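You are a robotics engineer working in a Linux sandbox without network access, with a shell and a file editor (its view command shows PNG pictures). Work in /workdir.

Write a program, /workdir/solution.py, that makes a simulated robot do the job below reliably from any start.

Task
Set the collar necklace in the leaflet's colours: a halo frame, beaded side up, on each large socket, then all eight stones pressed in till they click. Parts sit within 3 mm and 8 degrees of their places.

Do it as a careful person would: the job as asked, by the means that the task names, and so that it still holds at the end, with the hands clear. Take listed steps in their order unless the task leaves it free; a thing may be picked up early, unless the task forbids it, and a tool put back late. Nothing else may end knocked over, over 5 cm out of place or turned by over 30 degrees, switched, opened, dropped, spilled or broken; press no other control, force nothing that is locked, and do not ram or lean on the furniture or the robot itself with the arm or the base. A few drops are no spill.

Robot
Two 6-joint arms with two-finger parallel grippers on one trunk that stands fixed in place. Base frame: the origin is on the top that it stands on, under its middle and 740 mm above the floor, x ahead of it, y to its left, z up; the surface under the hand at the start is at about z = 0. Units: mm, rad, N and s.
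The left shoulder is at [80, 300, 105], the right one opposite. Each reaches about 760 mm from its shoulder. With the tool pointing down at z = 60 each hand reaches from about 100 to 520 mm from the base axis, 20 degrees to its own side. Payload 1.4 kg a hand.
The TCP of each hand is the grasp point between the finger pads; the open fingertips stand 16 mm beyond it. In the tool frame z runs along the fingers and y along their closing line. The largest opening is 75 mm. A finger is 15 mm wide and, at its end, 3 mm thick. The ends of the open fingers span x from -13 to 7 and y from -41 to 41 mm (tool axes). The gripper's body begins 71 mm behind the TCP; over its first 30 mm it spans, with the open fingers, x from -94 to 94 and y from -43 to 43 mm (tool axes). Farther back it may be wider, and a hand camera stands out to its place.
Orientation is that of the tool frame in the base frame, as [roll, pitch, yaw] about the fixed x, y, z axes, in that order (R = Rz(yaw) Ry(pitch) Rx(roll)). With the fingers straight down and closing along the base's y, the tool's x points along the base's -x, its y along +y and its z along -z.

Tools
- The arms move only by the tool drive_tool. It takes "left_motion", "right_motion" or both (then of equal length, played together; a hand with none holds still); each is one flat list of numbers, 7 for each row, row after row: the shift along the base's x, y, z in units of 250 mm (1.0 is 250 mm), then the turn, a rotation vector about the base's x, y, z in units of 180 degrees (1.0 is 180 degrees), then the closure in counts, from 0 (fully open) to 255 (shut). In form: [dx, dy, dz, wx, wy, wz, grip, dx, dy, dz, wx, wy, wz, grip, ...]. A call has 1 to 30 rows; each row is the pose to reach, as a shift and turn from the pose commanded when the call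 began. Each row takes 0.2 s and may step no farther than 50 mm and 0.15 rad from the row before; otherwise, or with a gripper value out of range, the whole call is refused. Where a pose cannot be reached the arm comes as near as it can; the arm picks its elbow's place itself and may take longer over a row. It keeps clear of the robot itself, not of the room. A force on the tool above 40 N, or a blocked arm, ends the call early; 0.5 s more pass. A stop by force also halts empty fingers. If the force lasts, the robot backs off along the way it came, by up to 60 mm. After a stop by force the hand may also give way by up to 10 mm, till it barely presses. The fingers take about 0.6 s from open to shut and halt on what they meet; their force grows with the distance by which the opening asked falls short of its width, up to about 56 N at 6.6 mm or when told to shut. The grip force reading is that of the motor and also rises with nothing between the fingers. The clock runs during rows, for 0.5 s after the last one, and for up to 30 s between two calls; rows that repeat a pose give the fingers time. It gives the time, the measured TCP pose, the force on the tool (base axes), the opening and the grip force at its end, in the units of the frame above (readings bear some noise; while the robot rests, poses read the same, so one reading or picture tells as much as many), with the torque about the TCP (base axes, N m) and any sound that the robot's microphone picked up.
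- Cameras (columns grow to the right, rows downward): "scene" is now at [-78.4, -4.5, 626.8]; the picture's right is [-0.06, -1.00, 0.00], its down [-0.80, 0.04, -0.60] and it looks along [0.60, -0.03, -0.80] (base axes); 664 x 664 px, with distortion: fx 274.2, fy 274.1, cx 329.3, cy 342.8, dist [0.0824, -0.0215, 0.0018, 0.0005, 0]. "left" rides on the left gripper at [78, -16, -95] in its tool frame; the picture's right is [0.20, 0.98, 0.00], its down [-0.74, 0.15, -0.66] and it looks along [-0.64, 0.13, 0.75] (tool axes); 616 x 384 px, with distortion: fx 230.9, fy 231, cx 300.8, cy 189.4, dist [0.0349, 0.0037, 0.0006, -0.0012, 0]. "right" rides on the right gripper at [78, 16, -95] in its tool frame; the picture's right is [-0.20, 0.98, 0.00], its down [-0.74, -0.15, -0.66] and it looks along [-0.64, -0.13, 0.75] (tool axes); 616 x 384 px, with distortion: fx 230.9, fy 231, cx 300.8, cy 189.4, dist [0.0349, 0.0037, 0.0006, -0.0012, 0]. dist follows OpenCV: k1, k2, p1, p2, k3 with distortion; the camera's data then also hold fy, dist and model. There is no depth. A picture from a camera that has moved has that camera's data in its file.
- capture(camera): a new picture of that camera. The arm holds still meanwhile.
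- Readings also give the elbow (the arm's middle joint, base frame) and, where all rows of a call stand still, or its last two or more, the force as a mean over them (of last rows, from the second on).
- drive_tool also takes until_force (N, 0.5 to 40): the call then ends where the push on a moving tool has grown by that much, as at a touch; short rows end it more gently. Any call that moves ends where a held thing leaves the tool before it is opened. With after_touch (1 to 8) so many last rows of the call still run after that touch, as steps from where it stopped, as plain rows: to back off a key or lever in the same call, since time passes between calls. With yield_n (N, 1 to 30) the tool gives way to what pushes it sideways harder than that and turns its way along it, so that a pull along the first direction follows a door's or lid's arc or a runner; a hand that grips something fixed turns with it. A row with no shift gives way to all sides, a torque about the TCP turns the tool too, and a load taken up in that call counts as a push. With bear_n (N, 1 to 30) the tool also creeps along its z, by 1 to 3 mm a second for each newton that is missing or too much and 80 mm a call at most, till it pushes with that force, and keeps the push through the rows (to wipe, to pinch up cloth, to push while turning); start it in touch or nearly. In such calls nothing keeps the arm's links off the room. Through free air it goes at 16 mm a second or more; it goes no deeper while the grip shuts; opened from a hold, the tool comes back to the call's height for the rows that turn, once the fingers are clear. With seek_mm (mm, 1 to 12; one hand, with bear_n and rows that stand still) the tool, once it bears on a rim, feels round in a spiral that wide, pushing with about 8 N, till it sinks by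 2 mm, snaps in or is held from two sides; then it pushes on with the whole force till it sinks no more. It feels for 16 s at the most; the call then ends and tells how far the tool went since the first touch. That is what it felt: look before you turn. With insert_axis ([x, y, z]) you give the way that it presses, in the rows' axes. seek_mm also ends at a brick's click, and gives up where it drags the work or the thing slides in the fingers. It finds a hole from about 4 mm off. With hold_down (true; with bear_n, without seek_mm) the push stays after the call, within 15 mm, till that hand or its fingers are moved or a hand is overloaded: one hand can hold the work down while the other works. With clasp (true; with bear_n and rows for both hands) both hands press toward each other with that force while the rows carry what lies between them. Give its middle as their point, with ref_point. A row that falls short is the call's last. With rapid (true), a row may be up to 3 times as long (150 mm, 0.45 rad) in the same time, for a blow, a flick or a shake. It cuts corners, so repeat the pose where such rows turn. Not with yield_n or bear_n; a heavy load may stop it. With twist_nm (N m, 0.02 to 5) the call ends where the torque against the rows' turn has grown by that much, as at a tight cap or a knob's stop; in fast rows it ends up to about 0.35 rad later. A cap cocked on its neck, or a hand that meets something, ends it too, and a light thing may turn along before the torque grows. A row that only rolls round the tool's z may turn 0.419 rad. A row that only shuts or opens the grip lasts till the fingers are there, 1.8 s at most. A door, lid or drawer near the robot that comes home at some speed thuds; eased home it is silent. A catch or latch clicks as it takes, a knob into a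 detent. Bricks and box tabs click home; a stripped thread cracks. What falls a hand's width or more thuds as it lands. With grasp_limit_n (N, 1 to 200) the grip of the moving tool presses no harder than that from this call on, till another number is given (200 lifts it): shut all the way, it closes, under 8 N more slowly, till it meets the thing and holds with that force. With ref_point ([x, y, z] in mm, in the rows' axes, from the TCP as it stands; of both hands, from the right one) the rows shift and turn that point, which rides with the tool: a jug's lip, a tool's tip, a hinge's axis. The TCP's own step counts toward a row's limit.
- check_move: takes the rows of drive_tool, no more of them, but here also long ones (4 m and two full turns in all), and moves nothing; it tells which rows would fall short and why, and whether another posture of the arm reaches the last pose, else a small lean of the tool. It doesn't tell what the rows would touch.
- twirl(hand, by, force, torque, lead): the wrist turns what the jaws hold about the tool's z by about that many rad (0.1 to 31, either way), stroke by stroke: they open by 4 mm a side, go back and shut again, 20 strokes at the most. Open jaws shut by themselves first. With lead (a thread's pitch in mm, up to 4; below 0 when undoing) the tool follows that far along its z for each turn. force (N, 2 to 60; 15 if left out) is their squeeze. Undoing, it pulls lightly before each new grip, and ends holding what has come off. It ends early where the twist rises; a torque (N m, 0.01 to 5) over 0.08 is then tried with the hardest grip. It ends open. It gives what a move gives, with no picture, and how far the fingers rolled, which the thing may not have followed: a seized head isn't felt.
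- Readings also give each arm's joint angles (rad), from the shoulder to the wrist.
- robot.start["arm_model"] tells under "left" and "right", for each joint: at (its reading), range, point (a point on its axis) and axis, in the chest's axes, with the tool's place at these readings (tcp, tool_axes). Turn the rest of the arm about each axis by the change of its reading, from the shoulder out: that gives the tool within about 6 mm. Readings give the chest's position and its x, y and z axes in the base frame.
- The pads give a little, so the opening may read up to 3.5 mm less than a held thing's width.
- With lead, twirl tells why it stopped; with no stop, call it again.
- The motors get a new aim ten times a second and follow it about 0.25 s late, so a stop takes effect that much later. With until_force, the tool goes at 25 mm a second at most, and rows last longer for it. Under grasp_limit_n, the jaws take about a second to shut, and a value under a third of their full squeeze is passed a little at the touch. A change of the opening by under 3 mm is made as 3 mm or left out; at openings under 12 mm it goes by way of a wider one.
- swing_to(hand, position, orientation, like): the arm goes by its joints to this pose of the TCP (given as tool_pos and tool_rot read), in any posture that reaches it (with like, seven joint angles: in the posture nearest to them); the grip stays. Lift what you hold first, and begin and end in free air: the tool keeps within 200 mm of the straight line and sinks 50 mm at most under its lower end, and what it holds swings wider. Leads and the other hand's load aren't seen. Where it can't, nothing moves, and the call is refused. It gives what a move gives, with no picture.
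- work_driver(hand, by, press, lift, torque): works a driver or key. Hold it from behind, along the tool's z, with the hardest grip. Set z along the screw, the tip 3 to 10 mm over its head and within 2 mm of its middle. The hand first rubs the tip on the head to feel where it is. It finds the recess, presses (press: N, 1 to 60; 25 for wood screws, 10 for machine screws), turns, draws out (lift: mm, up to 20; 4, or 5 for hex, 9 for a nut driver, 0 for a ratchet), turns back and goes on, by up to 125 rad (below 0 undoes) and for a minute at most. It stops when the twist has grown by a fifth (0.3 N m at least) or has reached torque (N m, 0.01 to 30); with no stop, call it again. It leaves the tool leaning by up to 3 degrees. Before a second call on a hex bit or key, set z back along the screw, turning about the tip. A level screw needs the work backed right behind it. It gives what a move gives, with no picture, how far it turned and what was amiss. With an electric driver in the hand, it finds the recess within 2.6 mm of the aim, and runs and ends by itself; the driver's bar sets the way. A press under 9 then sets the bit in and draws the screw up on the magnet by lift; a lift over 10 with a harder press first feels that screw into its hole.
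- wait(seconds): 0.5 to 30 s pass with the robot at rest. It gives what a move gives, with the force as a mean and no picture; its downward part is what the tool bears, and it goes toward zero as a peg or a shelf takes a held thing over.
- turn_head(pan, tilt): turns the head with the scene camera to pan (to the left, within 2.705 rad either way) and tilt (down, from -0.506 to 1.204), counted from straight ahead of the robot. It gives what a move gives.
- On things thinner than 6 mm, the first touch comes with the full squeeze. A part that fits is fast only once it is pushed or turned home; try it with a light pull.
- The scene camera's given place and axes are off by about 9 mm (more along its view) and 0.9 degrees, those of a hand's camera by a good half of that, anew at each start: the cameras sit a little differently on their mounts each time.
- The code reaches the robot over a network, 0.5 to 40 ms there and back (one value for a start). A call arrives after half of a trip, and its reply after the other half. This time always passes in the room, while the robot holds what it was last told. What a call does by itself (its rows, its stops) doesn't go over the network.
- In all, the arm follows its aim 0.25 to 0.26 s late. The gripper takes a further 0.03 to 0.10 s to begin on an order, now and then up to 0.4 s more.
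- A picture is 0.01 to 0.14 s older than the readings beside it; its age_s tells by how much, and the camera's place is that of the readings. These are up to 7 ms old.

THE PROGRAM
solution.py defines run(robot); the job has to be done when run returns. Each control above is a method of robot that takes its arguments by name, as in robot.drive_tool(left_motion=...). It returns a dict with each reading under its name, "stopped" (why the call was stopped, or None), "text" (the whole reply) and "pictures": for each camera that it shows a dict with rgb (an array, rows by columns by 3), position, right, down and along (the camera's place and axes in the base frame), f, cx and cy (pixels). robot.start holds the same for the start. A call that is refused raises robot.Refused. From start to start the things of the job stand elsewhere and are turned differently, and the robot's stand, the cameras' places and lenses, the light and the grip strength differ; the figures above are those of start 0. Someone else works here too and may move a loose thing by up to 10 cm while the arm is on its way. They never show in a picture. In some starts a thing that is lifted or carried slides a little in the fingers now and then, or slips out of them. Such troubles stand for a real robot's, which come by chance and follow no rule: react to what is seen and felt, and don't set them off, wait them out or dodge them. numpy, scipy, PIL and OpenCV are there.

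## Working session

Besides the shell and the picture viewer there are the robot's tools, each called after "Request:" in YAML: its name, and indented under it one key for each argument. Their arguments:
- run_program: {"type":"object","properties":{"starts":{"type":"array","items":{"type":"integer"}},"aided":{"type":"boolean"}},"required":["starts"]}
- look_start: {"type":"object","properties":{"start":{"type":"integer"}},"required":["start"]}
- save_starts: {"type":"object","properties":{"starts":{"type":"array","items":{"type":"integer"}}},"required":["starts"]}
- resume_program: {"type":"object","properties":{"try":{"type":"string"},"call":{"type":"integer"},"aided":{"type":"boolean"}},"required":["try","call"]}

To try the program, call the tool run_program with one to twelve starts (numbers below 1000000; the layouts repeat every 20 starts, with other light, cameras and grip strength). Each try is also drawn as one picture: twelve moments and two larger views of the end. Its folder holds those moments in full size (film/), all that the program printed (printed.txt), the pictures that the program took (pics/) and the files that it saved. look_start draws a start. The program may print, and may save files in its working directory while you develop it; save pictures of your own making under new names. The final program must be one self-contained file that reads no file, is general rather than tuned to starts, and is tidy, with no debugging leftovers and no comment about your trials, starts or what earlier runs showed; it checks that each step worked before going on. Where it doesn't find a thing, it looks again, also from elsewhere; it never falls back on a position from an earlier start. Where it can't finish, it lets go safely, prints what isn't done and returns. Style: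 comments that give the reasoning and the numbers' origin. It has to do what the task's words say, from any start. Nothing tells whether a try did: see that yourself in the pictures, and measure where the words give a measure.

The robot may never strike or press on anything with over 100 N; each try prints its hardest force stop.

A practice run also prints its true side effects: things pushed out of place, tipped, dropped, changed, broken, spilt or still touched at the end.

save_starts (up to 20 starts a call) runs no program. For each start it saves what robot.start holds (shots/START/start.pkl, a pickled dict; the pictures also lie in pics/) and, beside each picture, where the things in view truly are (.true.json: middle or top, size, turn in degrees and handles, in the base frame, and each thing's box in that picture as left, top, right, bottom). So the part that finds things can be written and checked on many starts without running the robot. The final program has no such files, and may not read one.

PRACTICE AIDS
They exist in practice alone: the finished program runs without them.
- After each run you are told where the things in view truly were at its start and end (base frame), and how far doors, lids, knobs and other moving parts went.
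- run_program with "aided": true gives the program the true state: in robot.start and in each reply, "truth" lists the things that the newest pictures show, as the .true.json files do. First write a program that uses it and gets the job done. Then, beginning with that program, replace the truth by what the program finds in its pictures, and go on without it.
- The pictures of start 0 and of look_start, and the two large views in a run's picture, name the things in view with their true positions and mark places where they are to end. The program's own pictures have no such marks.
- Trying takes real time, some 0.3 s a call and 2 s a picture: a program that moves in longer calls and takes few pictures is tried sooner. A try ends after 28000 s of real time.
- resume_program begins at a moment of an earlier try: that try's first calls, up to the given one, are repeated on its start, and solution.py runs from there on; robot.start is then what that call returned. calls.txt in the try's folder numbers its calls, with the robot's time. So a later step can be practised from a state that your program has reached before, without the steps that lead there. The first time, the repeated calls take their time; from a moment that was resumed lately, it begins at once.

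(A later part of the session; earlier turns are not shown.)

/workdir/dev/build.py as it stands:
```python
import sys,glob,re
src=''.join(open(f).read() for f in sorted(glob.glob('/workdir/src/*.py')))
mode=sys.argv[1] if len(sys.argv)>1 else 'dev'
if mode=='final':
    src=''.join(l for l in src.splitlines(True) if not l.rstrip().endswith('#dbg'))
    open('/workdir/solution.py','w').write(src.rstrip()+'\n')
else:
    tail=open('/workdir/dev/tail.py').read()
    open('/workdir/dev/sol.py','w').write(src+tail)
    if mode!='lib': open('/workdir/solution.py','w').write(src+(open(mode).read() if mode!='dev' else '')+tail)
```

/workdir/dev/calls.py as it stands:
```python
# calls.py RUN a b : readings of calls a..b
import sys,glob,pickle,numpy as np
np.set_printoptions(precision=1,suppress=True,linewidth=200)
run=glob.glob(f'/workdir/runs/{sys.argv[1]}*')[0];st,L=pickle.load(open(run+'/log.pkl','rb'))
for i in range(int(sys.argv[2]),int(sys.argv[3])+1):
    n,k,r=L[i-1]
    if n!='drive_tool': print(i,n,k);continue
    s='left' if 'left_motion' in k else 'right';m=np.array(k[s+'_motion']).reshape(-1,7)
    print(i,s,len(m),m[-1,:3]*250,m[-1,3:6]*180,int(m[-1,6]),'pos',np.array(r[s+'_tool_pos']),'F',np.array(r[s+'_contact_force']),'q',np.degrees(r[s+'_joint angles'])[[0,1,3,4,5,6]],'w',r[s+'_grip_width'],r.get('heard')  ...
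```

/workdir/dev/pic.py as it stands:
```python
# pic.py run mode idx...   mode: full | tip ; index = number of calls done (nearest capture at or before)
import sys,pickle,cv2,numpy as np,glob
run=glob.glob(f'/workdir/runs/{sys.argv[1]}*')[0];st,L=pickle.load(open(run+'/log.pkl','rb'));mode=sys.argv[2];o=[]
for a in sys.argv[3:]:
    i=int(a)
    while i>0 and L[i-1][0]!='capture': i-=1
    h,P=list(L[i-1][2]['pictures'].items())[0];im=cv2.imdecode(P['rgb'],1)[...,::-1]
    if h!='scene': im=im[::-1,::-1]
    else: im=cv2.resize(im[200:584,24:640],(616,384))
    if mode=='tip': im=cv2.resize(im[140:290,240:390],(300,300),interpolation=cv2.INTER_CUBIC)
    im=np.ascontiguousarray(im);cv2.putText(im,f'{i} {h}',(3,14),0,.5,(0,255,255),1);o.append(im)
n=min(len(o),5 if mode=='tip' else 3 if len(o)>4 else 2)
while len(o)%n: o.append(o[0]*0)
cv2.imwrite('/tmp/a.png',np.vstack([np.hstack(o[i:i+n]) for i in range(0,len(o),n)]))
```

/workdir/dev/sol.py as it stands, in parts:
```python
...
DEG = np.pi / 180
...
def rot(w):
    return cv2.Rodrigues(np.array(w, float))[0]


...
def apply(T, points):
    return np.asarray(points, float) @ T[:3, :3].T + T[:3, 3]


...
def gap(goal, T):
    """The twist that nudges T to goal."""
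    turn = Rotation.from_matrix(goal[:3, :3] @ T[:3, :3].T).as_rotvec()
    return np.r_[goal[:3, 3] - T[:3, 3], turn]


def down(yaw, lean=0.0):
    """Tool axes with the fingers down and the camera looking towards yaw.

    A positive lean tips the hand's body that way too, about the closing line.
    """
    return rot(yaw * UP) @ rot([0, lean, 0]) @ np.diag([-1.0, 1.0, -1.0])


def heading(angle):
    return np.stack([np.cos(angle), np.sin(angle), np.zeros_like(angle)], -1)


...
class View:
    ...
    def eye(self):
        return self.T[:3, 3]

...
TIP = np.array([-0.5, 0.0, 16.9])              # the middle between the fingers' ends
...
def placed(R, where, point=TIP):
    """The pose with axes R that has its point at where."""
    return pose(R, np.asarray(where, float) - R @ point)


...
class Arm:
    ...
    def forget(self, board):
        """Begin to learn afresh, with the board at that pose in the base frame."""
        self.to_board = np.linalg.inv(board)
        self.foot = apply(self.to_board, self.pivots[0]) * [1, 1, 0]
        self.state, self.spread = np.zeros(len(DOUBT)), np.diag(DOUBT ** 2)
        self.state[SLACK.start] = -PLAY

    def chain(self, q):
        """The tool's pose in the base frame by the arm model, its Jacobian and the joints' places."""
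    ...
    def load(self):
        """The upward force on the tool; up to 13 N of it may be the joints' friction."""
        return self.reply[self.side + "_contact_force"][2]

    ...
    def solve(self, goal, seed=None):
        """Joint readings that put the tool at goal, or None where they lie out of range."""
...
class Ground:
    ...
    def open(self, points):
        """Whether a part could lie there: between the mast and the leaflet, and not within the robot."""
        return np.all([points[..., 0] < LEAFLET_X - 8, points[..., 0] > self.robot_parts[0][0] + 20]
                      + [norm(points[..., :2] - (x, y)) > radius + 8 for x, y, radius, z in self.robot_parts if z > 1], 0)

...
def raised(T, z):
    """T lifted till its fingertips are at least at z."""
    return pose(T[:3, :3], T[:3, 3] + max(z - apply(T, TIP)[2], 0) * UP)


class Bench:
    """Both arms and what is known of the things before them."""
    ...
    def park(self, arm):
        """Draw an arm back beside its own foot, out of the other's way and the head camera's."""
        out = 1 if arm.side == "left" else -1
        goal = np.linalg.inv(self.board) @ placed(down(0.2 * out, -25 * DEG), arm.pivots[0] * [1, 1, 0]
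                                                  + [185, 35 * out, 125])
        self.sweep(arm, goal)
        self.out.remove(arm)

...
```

```bash
cd /workdir && python3 dev/brief.py 019_start217 | cut -c1-420; ls shots/17 shots/17/pics; cat dev/why.py dev/world.py dev/mock.py
```

```text
## 019_start217

72 pinkL [1.83 79.82 16.9] 0.00 -> None g0.44(right,-10,0,1.2,1.4,9) h[-0.5 -0.1 12.85] SET [10. 0. 8.] 0.39 0.13 0.00
105 tealL [-70.16 -28.14 19.2] 0.00 -> None g0.48(right,55,0,1.2,1.4,9) h[2.34 0.69 13.09] SET [-70. 90. 8.] 0.88 0.47 0.00 SL126[0.19, -0.75]
141 whiteM [-50.42 20.05 18.1] 25.56 -> None g1.48(right,85,0,1.2,2.0,9) h[0.25 0. 13.2] SET [60. 0. 8.] 1.66 -25.04 0.00
168 gold frame [-36.15 191.1 17.5] 0.00 -> 0 g0.59(left,-55,0,1.2,2.0,9) h[0.92 0.17 14.33] f210[-0.11 0.21 -4.06]
215 black frame [20.25 191.17 17.5] 0.00 -> 1 g0.71(left,-60,0,1.2,2.0,9) h[-0.65 0.29 13.43] SL228[-0.59, -0.26] f246[-0.12 -0.4 -3.29]
251 gold frame [20.17 135.25 17.5] 0.00 -> 2 g1.03(left,-55,0,1.2,2.0,9) h[1.04 0.3 13.29] SL272[-0.68, -0.44] f290[0.63 -0.55 -3.14]
295 black frame [19.87 -134.84 17.5] 0.00 -> 3 g1.25(right,35,0,1.2,2.0,9) h[-0.33 0.02 13.96] f321[0.51 -0.28 -3.54]
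326 gold frame [19.8 -191.02 17.5] 0.00 -> 4 g1.37(right,35,0,1.2,2.0,9) h[-0.46 -0.47 13.32] f348[0.9 -0.55 -3.09]
359 tealL [-69.88 90.68 16.9] 0.00 -> 0 g0.70(left,-65,0,1.2,1.4,9) h[0.51 0.1 13.48] SL375[0.12, 0.71] SL385[-0.25, -0.62] s385[0.08 0.08 -3.36] SNAP18
400 pinkL [-135.26 0.65 17.19] 8.25 -> 1 g1.31(right,10,0,1.2,1.6,9) h[0.89 0.08 13.07] SET [-70. 90. 8.] 1.07 -7.33 0.00
433 pinkL [-71.71 89.9 16.9] 0.00 -> 1 g0.66(right,-5,0,1.2,1.4,9) h[0.76 0.14 13.36] s473[0.05 -0.07 -3.22] t488[0.42 1.12 -0.54] SNAP18
500 purpleL [142.85 38.1 20.9] 0.00 -> 2 g0.91(right,145,0,1.2,1.4,9) h[1.44 -0.1 13.18] s541[-0.09 -0.33 -2.84] SNAP18
555 pinkL [8.68 -4.63 16.9] 0.00 -> 3 g0.35(right,45,0,1.2,1.4,9) h[0.98 0.01 12.71] s591[-0.51 -0.37 -2.96] SNAP18
604 tealL [69.99 -200.22 16.9] 0.00 -> 4 g0.75(right,45,0,1.2,1.4,9) h[0.9 0.25 12.95] s641[-0.18 -0.32 -3.26] SNAP18
655 whiteM [61.46 0.02 16.75] 0.00 -> 5 g0.50(right,40,0,1.2,1.4,9) h[2.24 -0.28 12.31] SL702[0.38, -0.63] s702[-0.58 -0.79 -1.22] !!727 the right hand stays 1.5 mm off its aim SET [10. 0. 8.] 0.52 0.22 0.00
747 whiteM [11.16 -1.78 16.37] 7.60 -> 5 g0.91(right,105,0,1.2,1.6,9) h[0.23 0.45 13.33] SL779[-0.83, -0.43] s795[1.25 1.02 -2.63] t817[-0.33 -0.04 0.06] SNAP18
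828 redM [-154.7 -104.85 8.78] 24.26 -> 6 g8.05(right,170,10,3.5,1.3,9) !!855 the right hand stays 30.1 mm off its aim
862 redM [-154.63 -105.03 8.66] 21.79 -> 6 g8.50(right,-10,-20,-1.4,1.8,9) !!889 the right hand stays 15.6 mm off its aim
897 redM [-154.19 -104.24 8.41] 32.77 -> 6 g11.94(right,160,31,3.5,1.0,5) !!925 the right hand stays 11.3 mm off its aim
934 redM [-154.56 -104.11 7.97] 35.00 -> 6 g13.45(right,170,0,3.5,1.7,9) !!961 the right hand stays 117.0 mm off its aim
969 whiteM [23.98 -47.56 16.75] 0.00 -> 7 g0.99(right,10,0,1.2,1.4,9) h[-0.07 -0.05 13.15] s1010[-0.06 0.23 -2.79] SNAP18
1024 redM [-154.26 -104.15 8.82] 28.63 -> 6 g15.70(right,160,35,3.5,1.2,5) !!1051 the right hand stays 27.4 mm off its aim
1059 redM [-154.47 -104.94 8.75] 0.00 -> 6 g10.60(right,170,-10,3.5,1.2,9) g10.65(right,170,-20,3.5,1.4,9) !!1063 the red mini stone isn't where it was
1079 redM [-154.17 -104.74 8.75] 0.00 -> 6 g9.88(right,-5,0,-3.8,2.1,9) g9.19(right,-5,0,-3.8,2.1,9) !!1107 the right hand stays 38.0 mm off its aim
1115 redM [-154.48 -104.73 8.82] 23.49 -> 6 g11.52(right,-10,-30,-1.5,2.1,9) !!1129 the right hand can't reach where it should go
1137 redM [-154.65 -104.92 9.54] 22.72 -> 6 g11.57(right,0,10,-4.1,1.3,9) !!1165 the right hand stays 9.0 mm off its aim
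1174 redM [-154.23 -104.23 9.06] 23.78 -> 6 g16.41(right,165,10,3.5,1.0,9) !!1201 the right hand stays 19.1 mm off its aim
1209 redM [-154.21 -104.17 8.75] 0.00 -> 6 g13.00(right,160,-10,3.5,1.2,5) g12.61(right,160,-10,3.5,1.2,5) !!1212 the red mini stone isn't where it was
1229 redM [-154.36 -104.22 7.96] 35.00 -> 6 g17.20(right,170,35,3.5,1.1,9) !!1234 the right hand meets something 27.2 mm over its aim !!1236 the right hand was stopped: stopped in row 27 (right hand): the arm was blocked; the commanded pose is now the measured one
shots/17:
pics
start.pkl

shots/17/pics:
000_left.json
000_left.png
000_left.true.json
000_right.json
000_right.png
000_right.true.json
000_scene.json
000_scene.png
000_scene.true.json
# why.py layout name-part x y : why grips are refused
import sys;sys.path.insert(0,'/workdir/dev')
from world import *
l=int(sys.argv[1]);m=World(l);install(m);found=sol.find_board(m.start['pictures']['scene']);j=sol.Job(m);j.board,_,j.collar=found
for a in j.arms: a.forget(j.board)
j.loose=list(m.parts);p=min(m.parts,key=lambda p:norm(p.centre[:2]-[float(x) for x in sys.argv[2:4]]))
print(p,p.centre,tilt_of(p.axis)/DEG,np.arctan2(p.axis[1],p.axis[0])/DEG,'base',apply(j.board,p.centre),'feet',[a.foot for a in j.arms],[round(norm((a.foot-p.centre)[:2])) for a in j.arms])
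print('near',[(str(q),(q.centre-p.centre).round()) for q in m.parts if 0<norm(q.centre-p.centre)<60])
g=j.ground(without=p);a=min(j.arms,key=lambda a:norm(a.foot-p.centre))

for az in (range(0,360,45) if tilt_of(p.axis)>.2 else [0]):
    t=tilt_of(p.axis);mid=p.middle;p.axis=np.sin(t)*heading(az*DEG)+np.cos(t)*UP;p.centre=mid+p.axis*p.shape.rim/2;t0=time.time()
    j.plan_grip(p,lambda *a:0);print(az,sol._NOTES[-1],'%.1fs'%(time.time()-t0))

t0=time.time();o=j.plan_rake(p);print(o and (o[0].side,apply(o[1],TIP),apply(o[2],TIP),-o[1][:3,0],o[1][:3,2]),time.time()-t0)
# logic test: kinematic mock + perception oracle.  usage: world.py layouts...
import sys;sys.path.insert(0,'/workdir/dev')
from mock import *
import sv,io,contextlib
class World(Mock):
    def __init__(s,l):
        super().__init__(l);s.parts=[];s.held=None;s.seat={};s.hits=[]
        T=true_parts(l)+[('white mini',np.array(p,float),0) for k,p in ((17,(24,-47,14)),(18,(84,48,14)),(13,(49,-7,14)),(0,(40,30,14)),(14,(100,150,14))) if k==l]
        rng=np.random.default_rng(l+int(sys.argv[0]=='x'))
        for n,c,t in T:
            if not any(w in n for w in('frame','snap','mini')): continue
            sh=sv.shape_of(n);ax=rot(heading(rng.uniform(0,6.3))*t*DEG)@UP
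            s.parts.append(Part(sh,n.split()[0],c+ax*(.4 if sh is FRAME else 2.3 if sh is LARGE else 2.8),ax,.6))
    def contact(s,a,q):
        if s.held and s.held[0] is a:
            for _ in range(3):
                T,_,J=a.true(q);p=s.held[1].moved(T);low=p.hull[:,2].min();d=norm((s.job.socket(slice(0,8))-p.foot)[:,:2])
                floor=s.G.support(p.centre)-(1.5 if tilt_of(p.axis)>.15 else .5)
                if d.min()<2 and p.shape is not FRAME:
                    floor=SOCKET_Z-2.6
                    if low<floor-12: s.heard='snap'
                if low<floor: q=q.copy();q[1]+=(floor-low)/J[2,1]
        return q
    def grip(s,a,w):
        if s.held and s.held[0] is a:
            r=s.held[1].shape.radius
            if w<2*r: return 2*r-2
            p=s.held[1].moved(a.tool);s.held=None;t=tilt_of(p.axis)/DEG
            if p.shape is not FRAME:
                t=p.shape.rests[0 if t<12 else 1 if t<68 else 2 if t<98 else 3];p.axis=unit(p.axis*[1,1,0]+1e-9)*np.sin(t*DEG)+np.cos(t*DEG)*UP
                p.centre=p.centre+(s.G.support(p.centre)-p.hull[:,2].min())*UP
                if t>120: p.axis=rot(np.random.uniform(0,6.3)*UP)@p.axis
            s.parts.append(p)
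        elif w<1:
            for p in s.parts:
                if norm(p.middle-apply(a.tool,TIP))<5: s.parts.remove(p);h=p.moved(np.linalg.inv(a.tool));h.axis=unit(h.axis*[1,0,1]);s.held=a,h;return 2*p.shape.radius-2
        return w
    def drive_tool(s,**k):
        r=super().drive_tool(**k)
        return r
def go(l,patch=None):
    m=World(l);install(m);fb=sol.__dict__.setdefault('_fb',sol.find_board);found=fb(m.start['pictures']['scene']);sol.find_board=lambda p:found
    def loc(arm,view,collar,doubt): view.placed=True;arm.spread=arm.spread*0+np.eye(30)*1e-9;return collar
    sol.locate=loc
    def rec(frame):
        def f(views,point,ground):
            if not best_views(views,point): return None
            for p in m.parts:
                if (p.shape is FRAME)==frame and norm(p.middle[:2]-point[:2])<8: return replace(p,colour=p.colour if p.axis[2]>-.3 else None)
        return f
    sol.recognise_frame,sol.recognise_stone=rec(True),rec(False)
    sol.hints=lambda v,g,lo,hi:[[(1,p.middle) for p in m.parts if (p.shape is FRAME)==f and (p.centre[:2]>lo).all() and (p.centre[:2]<hi).all()] for f in(True,False)]
    sol.fit_part=lambda part,*a,**k:replace(part,score=.6)
    sol.Patch=type('P',(),dict(__init__=lambda s,*a:None,shifts=lambda s,d:None));sol.Arm.press=lambda s,*a:setattr(s,'clicks',s.clicks+1)
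    sol.read_leaflet=lambda v:[{c:0.} for c in 'gold black gold black gold teal pink purple pink teal white red white'.split()]
    sol._NOTES.clear();sol._EV.clear();j=m.job=sol.Job(m);m.G=Ground(found[2],[]);t=time.time();out=io.StringIO()
    if patch: patch(m,j)
    with contextlib.redirect_stdout(out): j.persist(j.step,SETBACKS);j.persist(j.retire,5);j.report()
    N=sol._NOTES;open(f'/tmp/notes{l}.txt','w').write('\n'.join(N))
    g=[n.split() for n in N if '] grip' in n];d=[n for n in N if '] down' in n]
    print(l,'calls',m.calls,'cpu %.0f'%(time.time()-t),len(j.frames),len(j.stones),'restages',len(d),'grip costs',' '.join(x[[i for i,w in enumerate(x) if w in('frame','stone')][0]+1][:3] for x in g),'|',' '.join(x for x in out.getvalue().splitlines() if not x.startswith('All'))[:500],flush=True)
if __name__=='__main__':
    for l in sys.argv[1:]:
        try: go(int(l))
        except Exception:
            import traceback;print(l,traceback.format_exc()[-700:]);open(f'/tmp/notes{l}.txt','w').write('\n'.join(sol._NOTES))
# kinematics-only stand-in for the robot: blank pictures, exact joints
import sys;sys.path.insert(0,'/workdir/dev')
import sol,pickle,json,glob,copy,time
from sol import *
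from old import truth as true_parts
class Mock:
    class Refused(Exception): pass
    def __init__(s,layout):
        s.start=pickle.load(open(f'/workdir/shots/{layout}/start.pkl','rb'));s.layout=layout
        T={}
        for f in glob.glob(f'/workdir/shots/{layout}/pics/*.true.json'):
            for t in json.load(open(f))['things']: T[(t['name'],tuple(t['centre']))]=t
        s.start['truth']=list(T.values());s.calls=0;s.arms={};s.t=0;s.heard=None
        s.state={k:v for k,v in s.start.items() if k not in('pictures','truth','arm_model')}
    def bind(s,arm): s.arms[arm.side]=arm;arm.mock_order=arm.order.copy();arm.mock_q=arm.q.copy()
    def contact(s,a,q): return q
    def grip(s,a,w): return w
    def drive_tool(s,**k):
        s.calls+=1;s.heard=None
        for h,a in s.arms.items():
            rows=k.get(h+'_motion')
            if rows is None: continue
            rows=np.reshape(rows,(-1,7));assert 1<=len(rows)<=30,len(rows);s.t+=.2*len(rows)+.5
            T0=a.chain(a.mock_order)[0];q=a.mock_order.copy();last=T0
            for r in rows:
                G=nudge(T0,np.r_[r[:3]*250,r[3:6]*np.pi]);d=gap(G,last);assert norm(d[:3])<=50 and norm(d[3:])<=.15,d;last=G
                for _ in range(6):
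                    T,J,_=a.chain(q);q=q+np.linalg.lstsq(J,gap(G,T),rcond=None)[0]
                if (q<a.limits[:,0]).any() or (q>a.limits[:,1]).any(): print('LIMIT',h,q/DEG)
                a.mock_q=s.contact(a,np.clip(a.mock_q,q-FRICTION,q+FRICTION))
            a.mock_order=q;T=a.chain(a.mock_q)[0]
            s.state[h+'_tool_pos']=T[:3,3];s.state[h+'_tool_rot']=Rotation.from_matrix(T[:3,:3]).as_euler('xyz');s.state[h+'_joint angles']=np.insert(a.mock_q,2,0)
            s.state[h+'_grip_width']=s.grip(a,75*(1-rows[-1,6]/255))
        return {**s.state,'stopped':None,**({'heard':s.heard} if s.heard else {})}
    def capture(s,camera):
        s.calls+=1;return {'pictures':{camera:s.start['pictures'][camera]}}
def install(m):
    init=sol.Arm.__dict__.get('_init') or sol.Arm.__init__;sol.Arm._init=init
    def f(self,*a): init(self,*a);m.bind(self)
    sol.Arm.__init__=f
    def loc(arm,view,collar,doubt): view.placed=True;return collar
    sol.locate=loc
```

View /workdir/runs/019_start217/film/11_1864s.png

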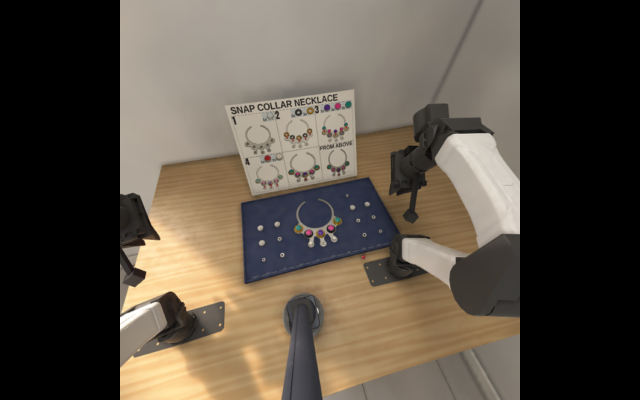

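```bash
cd /workdir && cat dev/exp7.py; python3 - <<'E'
import pickle,collections,re
L=pickle.load(open('runs/020_start217/chk.pkl','rb'))
print(len(L));c=collections.Counter(re.sub(r'-?[\d.]+','#',r['text']) for T,q,r in L)
for k,v in c.most_common(12): print(v,k[:600].replace('\n',' // '));print()
E
```

```text
def run(robot):
    import pickle
    b=Bench(robot);arm=b.arms[1];arm.forget(np.eye(4));arm.state*=0;out=[];rng=np.random.default_rng(1);n=0
    origin=arm.chain(arm.q)[0]
    while n<420:
        r,a=rng.uniform(80,170),rng.uniform(-20,100)*DEG
        T=placed(down(rng.uniform(-60,200)*DEG,rng.uniform(-35,35)*DEG),arm.foot+r*heading(a)+rng.choice([4,4,4,38])*UP)
        q=arm.solve(T)
        if q is None: continue
        n+=1;tw=gap(T,origin)
        try: rep=robot.check_move(right_motion=[*map(float,tw[:3]/250),*map(float,tw[3:]/np.pi),180])
        except robot.Refused as e: rep={'text':'REF '+str(e)}
        out.append((T,q,{k:v for k,v in rep.items() if k!='pictures'}))
    pickle.dump(out,open('chk.pkl','wb'))
    for o in out[:2]: print(o[2])
420
146 right hand would fall short: row # (row #: the arm would meet the robot's body; short by # mm and # rad; no clear posture reaches the last pose from here)

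135 every row is in reach

129 right hand would fall short: row # (row #: the arm would meet the robot's body; short by # mm and # rad; no clear posture reaches the last pose from here; it does with the tool turned by [#, #, #] rad about the base axes)

5 right hand would fall short: row # (row #: the arm would meet the robot's body; short by # mm and # rad; another posture of the arm reaches the last pose)

3 right hand would fall short: row # (row #: joint # at its end (# is at the shoulder); short by # mm and # rad; no clear posture reaches the last pose from here)

2 right hand would fall short: row # (row #: joint # at its end (# is at the shoulder); short by # mm and # rad; no clear posture reaches the last pose from here; it does with the tool turned by [#, #, #] rad about the base axes)
```

```bash
cd /workdir && cat > dev/exp8.py <<'E'
def run(robot):
    import pickle
    b=Bench(robot);out=[];rng=np.random.default_rng(1)
    for a in list(b.out): b.park(a)
    for a in b.arms: a.forget(np.eye(4));a.state*=0
    S=np.array([114,-207,4.])
    def ask(arm,Ts,grip):
        origin=arm.chain(arm.order)[0];rows=[]
        for T in Ts:
            tw=gap(T,origin);rows+=[*map(float,tw[:3]/250),*map(float,tw[3:]/np.pi),grip]
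        try: rep=robot.check_move(**{arm.side+'_motion':rows})
        except robot.Refused as e: rep={'text':'REF '+str(e)}
        return rep['text']
    for arm in b.arms:
        n=0
        while n<350:
            yaw,lean,roll=rng.uniform(-180,180)*DEG,rng.uniform(-48,35)*DEG,rng.choice([0,rng.uniform(-40,40)])*DEG
            R=rot(heading(yaw)*roll)@down(yaw,lean)
            T=placed(R,S+np.r_[rng.uniform(-12,12,2),0])
            q=arm.solve(T)
            if q is None: continue
            n+=1;hub=placed(R,np.array([260,-100 if arm.side=='right' else 0,90.]))
            out.append(('S',arm.side,yaw,lean,roll,T,q,ask(arm,[hub,raised(T,60),T],255)))
    # the plate: descents of the left hand, leaning well back
    arm=b.arms[0]
    for x in range(40,141,20):
        for y in range(-230,-129,20):
            for lean in (-45,-30):
                T=placed(down(-85*DEG,lean*DEG),np.array([x,y,-10.]));q=arm.solve(T)
                if q is not None: out.append(('P','left',-85*DEG,lean*DEG,0,T,q,ask(arm,[placed(T[:3,:3],np.array([260,0,90.])),raised(T,90),T],255)))
    pickle.dump(out,open('chk.pkl','wb'))
E
python3 dev/build.py dev/exp8.py
```

```text
(no output)
```

Request:
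run_program:
  starts: [217]

```text
start 217: the program ran to its end; ended at 73 s after 721 calls; force stops 0; side effects: none; picture: runs/021_start217/film.png
truly, at the start (base frame, mm): gold halo frame middle [287.0, 33.0, 17.0], turned -90.0 degrees; black halo frame middle [287.0, 89.0, 17.0], turned -90.0 degrees; gold halo frame middle [287.0, -293.0, 17.0], turned -90.0 degrees; black halo frame middle [287.0, -237.0, 17.0], turned -90.0 degrees; gold halo frame middle [231.0, 89.0, 17.0], turned -90.0 degrees; teal snap stone middle [337.0, -302.0, 15.0], turned 149.0 degrees; pink snap stone middle [269.0, -22.0, 15.0], turned 65.0 degrees; purple snap stone middle [410.0, -64.0, 19.0], turned 59.0 degrees; pink snap stone middle [131.0, -101.0, 15.0], turned -96.0 degrees; teal snap stone middle [197.0, -130.0, 17.0], turned 40.0 degrees; white mini snap middle [217.0, -83.0, 15.0], turned 120.0 degrees; red mini snap middle [114.0, -207.0, 5.0], turned 65.0 degrees; white mini snap middle [291.0, -149.0, 14.0], turned 31.0 degrees; necklace leaflet middle [537.0, -102.0, 133.0], turned -90.0 degrees; necklace project board middle [267.0, -102.0, 9.0], turned -90.0 degrees; collar necklace middle [263.0, -102.0, 11.0], turned -90.0 degrees
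truly, at the end (base frame, mm): gold halo frame middle [287.0, 33.0, 17.0], turned -90.0 degrees; black halo frame middle [287.0, 89.0, 17.0], turned -90.0 degrees; gold halo frame middle [287.0, -293.0, 17.0], turned -90.0 degrees; black halo frame middle [287.0, -237.0, 17.0], turned -90.0 degrees; gold halo frame middle [231.0, 89.0, 17.0], turned -90.0 degrees; teal snap stone middle [337.0, -302.0, 15.0], turned 149.0 degrees; pink snap stone middle [269.0, -22.0, 15.0], turned 65.0 degrees; purple snap stone middle [410.0, -64.0, 19.0], turned 59.0 degrees; pink snap stone middle [131.0, -101.0, 15.0], turned -96.0 degrees; teal snap stone middle [197.0, -130.0, 17.0], turned 40.0 degrees; white mini snap middle [217.0, -83.0, 15.0], turned 120.0 degrees; red mini snap middle [114.0, -207.0, 5.0], turned 65.0 degrees; white mini snap middle [291.0, -149.0, 14.0], turned 31.0 degrees; collar necklace middle [263.0, -102.0, 11.0], turned -90.0 degrees; necklace project board middle [267.0, -102.0, 9.0], turned -90.0 degrees; necklace leaflet middle [537.0, -102.0, 133.0], turned -90.0 degrees
calls 721 real s 127 cpu 42
```

```bash
cd /workdir && python3 - <<'E'
import pickle,collections,re,sys
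sys.path.insert(0,'dev');from sol import *
L=pickle.load(open('runs/021_start217/chk.pkl','rb'))
for side in('left','right'):
    S=[o for o in L if o[0]=='S' and o[1]==side]
    ok=[o for o in S if 'row 3' not in o[-1] and '3 (row' not in o[-1] and 'in reach' in o[-1]]
    print(side,len(S),len(ok),collections.Counter(re.sub(r'-?[\d.]+(?= (mm|rad))|\[.*\]','#',o[-1])[:150] for o in S).most_common(5))
    for o in sorted(ok,key=lambda o:o[2])[:40]: print('  yaw %.0f lean %.0f roll %.0f'%tuple(np.array(o[2:5])/DEG),apply(o[5],TIP).round(),(o[6]/DEG).round())
for o in L:
    if o[0]=='P': print(apply(o[5],TIP).round()[:2],round(o[3]/DEG),re.findall(r'row (\d): (\w+ \w+ \w+).*?short by ([\d.]+)',o[-1]),end='; ')
E
```

```text
left 350 74 [("left hand would fall short: row 3 (row 3: the arm would meet the robot's body; short by # mm and # rad; no clear posture reaches the last pose from he", 99), ('every row is in reach', 74), ('left hand would fall short: row 2, 3 (row 2: joint 4 at its end (1 is at the shoulder); short by # mm and # rad; no clear posture reaches the last pos', 70), ('left hand would fall short: row 2, 3 (row 2: the arm would meet the other arm; short by # mm and # rad; no clear posture reaches the last pose from he', 49), ("left hand would fall short: row 2, 3 (row 2: the arm would meet the robot's body; short by # mm and # rad; no clear posture reaches the last pose from", 18)]
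  yaw -92 lean -30 roll -34 [ 125. -196.    4.] [69. 46. 73. 41. 50. -6.]
  yaw -22 lean 8 roll -34 [ 124. -206.    4.] [69. 44. 78. 38. 61. 51.]
  yaw -14 lean 23 roll -36 [ 120. -210.    4.] [67. 52. 67. 46. 50. 51.]
  yaw -12 lean -9 roll -25 [ 123. -201.    4.] [78. 34. 90. 30. 88. 68.]
  yaw -7 lean -0 roll -20 [ 123. -219.    4.] [76. 44. 71. 46. 83. 70.]
  yaw -6 lean 26 roll -17 [ 124. -196.    4.] [68. 59. 51. 68. 59. 59.]
  yaw -3 lean -5 roll -19 [ 121. -214.    4.] [79. 41. 75. 45. 90. 76.]
  yaw 2 lean 23 roll -17 [ 117. -205.    4.] [70. 52. 62. 58. 63. 70.]
  yaw 2 lean 18 roll -19 [ 109. -205.    4.] [72. 46. 72. 48. 67. 74.]
  yaw 4 lean 31 roll -28 [ 109. -209.    4.] [68. 47. 78. 38. 52. 70.]
  yaw 5 lean 15 roll -26 [ 122. -202.    4.] [71. 38. 86. 34. 70. 76.]
  yaw 5 lean -3 roll -28 [ 113. -209.    4.] [79. 32. 94. 26. 90. 85.]
  yaw 5 lean 13 roll -23 [ 123. -214.    4.] [72. 42. 78. 40. 72. 77.]
  yaw 5 lean -1 roll -10 [ 123. -199.    4.] [78. 47. 63. 61. 89. 83.]
  yaw 7 lean 8 roll -33 [ 115. -212.    4.] [75. 32. 98. 18. 78. 83.]
  yaw 8 lean 15 roll -30 [ 125. -200.    4.] [71. 35. 95. 25. 70. 79.]
  yaw 9 lean -1 roll -9 [ 115. -201.    4.] [79. 47. 63. 61. 91. 88.]
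  yaw 11 lean 14 roll -21 [ 121. -208.    4.] [73. 40. 81. 40. 73. 83.]
  yaw 11 lean 25 roll -20 [ 107. -217.    4.] [71. 46. 74. 44. 62. 81.]
  yaw 11 lean 29 roll -30 [ 113. -205.    4.] [68. 40. 91. 25. 56. 79.]
  yaw 13 lean 17 roll -25 [ 104. -211.    4.] [74. 36. 91. 28. 72. 87.]
  yaw 13 lean 31 roll -25 [ 117. -212.    4.] [68. 43. 84. 32. 56. 81.]
  yaw 15 lean -7 roll -23 [ 112. -198.    4.] [ 83.  32.  92.  34. 100.  98.]
  yaw 16 lean 0 roll -19 [ 117. -206.    4.] [79. 36. 84. 40. 91. 94.]
  yaw 16 lean 4 roll -29 [ 126. -219.    4.] [77. 33. 94. 24. 87. 93.]
  yaw 20 lean 20 roll -10 [ 107. -213.    4.] [73. 47. 70. 53. 70. 93.]
  yaw 20 lean -12 roll -20 [ 112. -212.    4.] [ 85.  39.  79.  46. 106. 105.]
  yaw 20 lean -8 roll -37 [ 118. -206.    4.] [ 85.  26. 108.  12. 106. 102.]
  yaw 21 lean 24 roll -22 [ 116. -206.    4.] [71. 37. 92. 28. 67. 92.]
  yaw 22 lean 24 roll 0 [ 104. -210.    4.] [72. 55. 56. 67. 66. 95.]
  yaw 23 lean 29 roll 0 [ 107. -195.    4.] [70. 51. 65. 63. 61. 93.]
  yaw 24 lean 23 roll 0 [ 107. -202.    4.] [72. 52. 61. 65. 67. 96.]
  yaw 25 lean 17 roll -22 [ 126. -195.    4.] [72. 32. 96. 28. 75. 97.]
  yaw 25 lean 26 roll -27 [ 106. -207.    4.] [ 72.  33. 102.  15.  67.  97.]
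  yaw 25 lean 16 roll -38 [ 122. -212.    4.] [ 75.  28. 112.   1.  81.  98.]
  yaw 26 lean 4 roll -23 [ 123. -201.    4.] [ 79.  31.  95.  31.  92. 103.]
  yaw 26 lean 15 roll -3 [ 108. -200.    4.] [ 74.  47.  66.  61.  75. 101.]
  yaw 26 lean 7 roll -25 [ 123. -211.    4.] [ 78.  32.  94.  28.  89. 103.]
  yaw 27 lean 28 roll 0 [ 124. -207.    4.] [69. 53. 60. 64. 62. 96.]
  yaw 27 lean 24 roll 0 [ 106. -216.    4.] [ 72.  53.  58.  64.  67. 100.]
right 350 11 [("right hand would fall short: row 2, 3 (row 2: the arm would meet the robot's body; short by # mm and # rad; no clear posture reaches the last pose fro", 193), ('right hand would fall short: row 1, 2, 3 (row 1: joint 6 at its end (1 is at the shoulder); short by # mm and # rad; no clear posture reaches the last', 46), ("right hand would fall short: row 3 (row 3: the arm would meet the robot's body; short by # mm and # rad; no clear posture reaches the last pose from h", 33), ('right hand would fall short: row 1, 2, 3 (row 1: joint 4 at its end (1 is at the shoulder); short by # mm and # rad; no clear posture reaches the last', 33), ('right hand would fall short: row 1, 2 (row 1: joint 4 at its end (1 is at the shoulder); short by # mm and # rad; another posture of the arm reaches t', 12)]
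  yaw -4 lean 11 roll 0 [ 124. -200.    4.] [ 34. -14. 144.  59.  83.  37.]
  yaw 6 lean 18 roll 16 [ 119. -206.    4.] [ 21.  -9. 145.  58.  71.  10.]
  yaw 10 lean -2 roll -15 [ 112. -211.    4.] [ 61. -16. 144.  62. 101.  51.]
  yaw 12 lean 18 roll 0 [ 119. -213.    4.] [ 35.  -5. 141.  61.  83.  22.]
  yaw 13 lean -23 roll -29 [ 125. -215.    4.] [ 85. -10. 144.  66. 121.  72.]
  yaw 20 lean -1 roll 5 [ 110. -208.    4.] [ 45. -31. 151.  57.  86.  25.]
  yaw 24 lean 8 roll 0 [ 111. -214.    4.] [ 45. -18. 146.  59.  87.  21.]
  yaw 25 lean -4 roll 0 [ 110. -212.    4.] [ 52. -32. 151.  58.  92.  27.]
  yaw 25 lean -5 roll 0 [ 113. -198.    4.] [ 56. -30. 150.  56.  93.  31.]
  yaw 30 lean 7 roll 0 [ 110. -215.    4.] [ 48. -18. 146.  59.  88.  18.]
  yaw 45 lean 10 roll -19 [ 119. -212.    4.] [ 68.  -4. 139.  62. 103.  27.]
[ 100. -130.] -30 []; [ 120. -230.] -30 [('3', 'the arm would', '85.0')]; [ 120. -210.] -30 [('3', 'the arm would', '73.0')]; [ 120. -190.] -30 [('3', 'the arm would', '66.0')]; [ 120. -170.] -30 [('3', 'the arm would', '13.0')]; [ 120. -150.] -30 []; [ 120. -130.] -30 []; [ 140. -230.] -45 [('3', 'the arm would', '74.0')]; [ 140. -230.] -30 [('3', 'the arm would', '73.0')]; [ 140. -210.] -45 [('3', 'the arm would', '63.0')]; [ 140. -210.] -30 [('3', 'the arm would', '64.0')]; [ 140. -190.] -45 []; [ 140. -190.] -30 [('3', 'the arm would', '26.0')]; [ 140. -170.] -45 []; [ 140. -170.] -30 []; [ 140. -150.] -45 []; [ 140. -150.] -30 []; [ 140. -130.] -45 []; [ 140. -130.] -30 []; 
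```

```bash
cd /workdir && grep -n -E "^\[12(2[5-9]|3[0-9]|4[0-9])\]" runs/019_start217/notes.txt | cut -c1-220; python3 dev/calls.py 019_start217 1229 1240; python3 dev/pic.py 019_start217 full 1224 1226 1228 1229
```

```text
637:[1226] travel right [-128.5 -119.7   38. ] depth -25.26 1
638:[1229] inspect red mini stone [-154.48 -104.7     8.75] -> ('red mini stone', array([-154.36, -104.22,    7.96]), 35, 0.69)
639:[1229] == handle red mini stone [-154.36 -104.22    7.96] 35.00 -> 6
640:[1229] grip red mini stone 17.20 ('right', 170, 35, 3.5, 1.1, 9)
641:[1229] rake right [-155.16  -83.77    2.5 ] [-155.16  -38.77    2.5 ] [ 0.  0. -1.]
642:[1229] travel right [-155.16  -83.77   21.82] depth -25.82 0
643:[1234] blocked 27.18 16.70
644:[1234] !!  the right hand meets something 27.2 mm over its aim
645:[1235] travel right [-63.87 -25.38  55.  ] depth -29.70 0
646:[1236] !!  the right hand was stopped: stopped in row 27 (right hand): the arm was blocked; the commanded pose is now the measured one
647:[1238] travel right [ -16.15 -235.04  125.  ] depth 3 2
1229 capture {'camera': 'right'}
1230 right 9 [-30.2  37.   -0.8] [-1.3  0.3 31.4] 31 pos [ 139.5 -204.3   57.6] F [2.6 2.2 3.5] q [ 69.1 -39.9 145.7  68.1  89.1 -76.2] w 65.6  
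1231 right 10 [-18.8   2.5 -20.6] [-3.   0.7 14.2] 31 pos [ 126.8 -188.2   46. ] F [ 2.   7.2 11.9] q [ 80.5 -39.8 148.8  64.3  91.5 -78.2] w 64.8  
1232 right 7 [-20.7   1.1  -9.3] [ 1.8 -0.8 -5.3] 31 pos [ 126.4 -188.7   49.6] F [10.4  4.3 16.7] q [ 91.9 -41.1 150.3  63.2 100.7 -64.4] w 64.4  
1233 right 8 [-22.9  -0.9 -11.2] [ 0.6 -1.9 -0.9] 31 pos [ 122.1 -188.2   53.1] F [17.2  8.6 23.8] q [107.6 -39.1 151.9  63.7 111.8 -50. ] w 64.0  
1234 right 3 [ 6.3 -2.2  8.9] [ 0.3 -2.1  0.3] 31 pos [ 122.4 -187.5   56.2] F [10.5  9.6 16.7] q [108.2 -40.  151.7  64.1 112.5 -49.1] w 64.0  
1235 right 3 [0.2 0.7 3. ] [ 1.2 -0.3 -0.2] 31 pos [ 121.6 -187.2   57.9] F [13.8 10.2 13.3] q [109.1 -41.1 151.7  64.3 113.1 -48.1] w 64.0  
1236 right 30 [74.8 66.7 13.8] [  16.8   26.4 -128.5] 187 pos [ 159.  -239.3   30.1] F [ 1.1 -0.1  0.9] q [ 44.3 -27.7 146.9  58.2  91.2 -30.4] w 19.6  stopped in row 27 (right hand): the arm 
1237 right 3 [0. 0. 0.] [0. 0. 0.] 187 pos [ 156.1 -234.2   29.3] F [ 2.  -0.4  0.5] q [ 44.3 -27.7 146.9  57.5  90.  -26.8] w 19.6  
1238 right 5 [-2.4  5.6 25.6] [ 2.1 -0.2 -3.6] 187 pos [ 164.5 -222.3   51.7] F [ 3.8 -2.4 -3.1] q [ 44.5 -30.2 142.7  59.9  89.8 -24.9] w 19.6  
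1239 right 30 [141.1  30.8  30.1] [ 16.1 -13.2 -83.7] 187 pos [ 299.1 -191.3   84.7] F [ 0.5  2.8 -0.4] q [ 24.6 -16.3 128.8  43.9 100.1  41.7] w 19.6  
1240 right 9 [ -60.8 -138.9   61.4] [-1.3 -3.   0.6] 187 pos [ 234.4 -330.8  141.9] F [ 0.3  1.7 -1.7] q [-17.1 -36.2 126.8  63.2  83.2   2.9] w 19.6  
```

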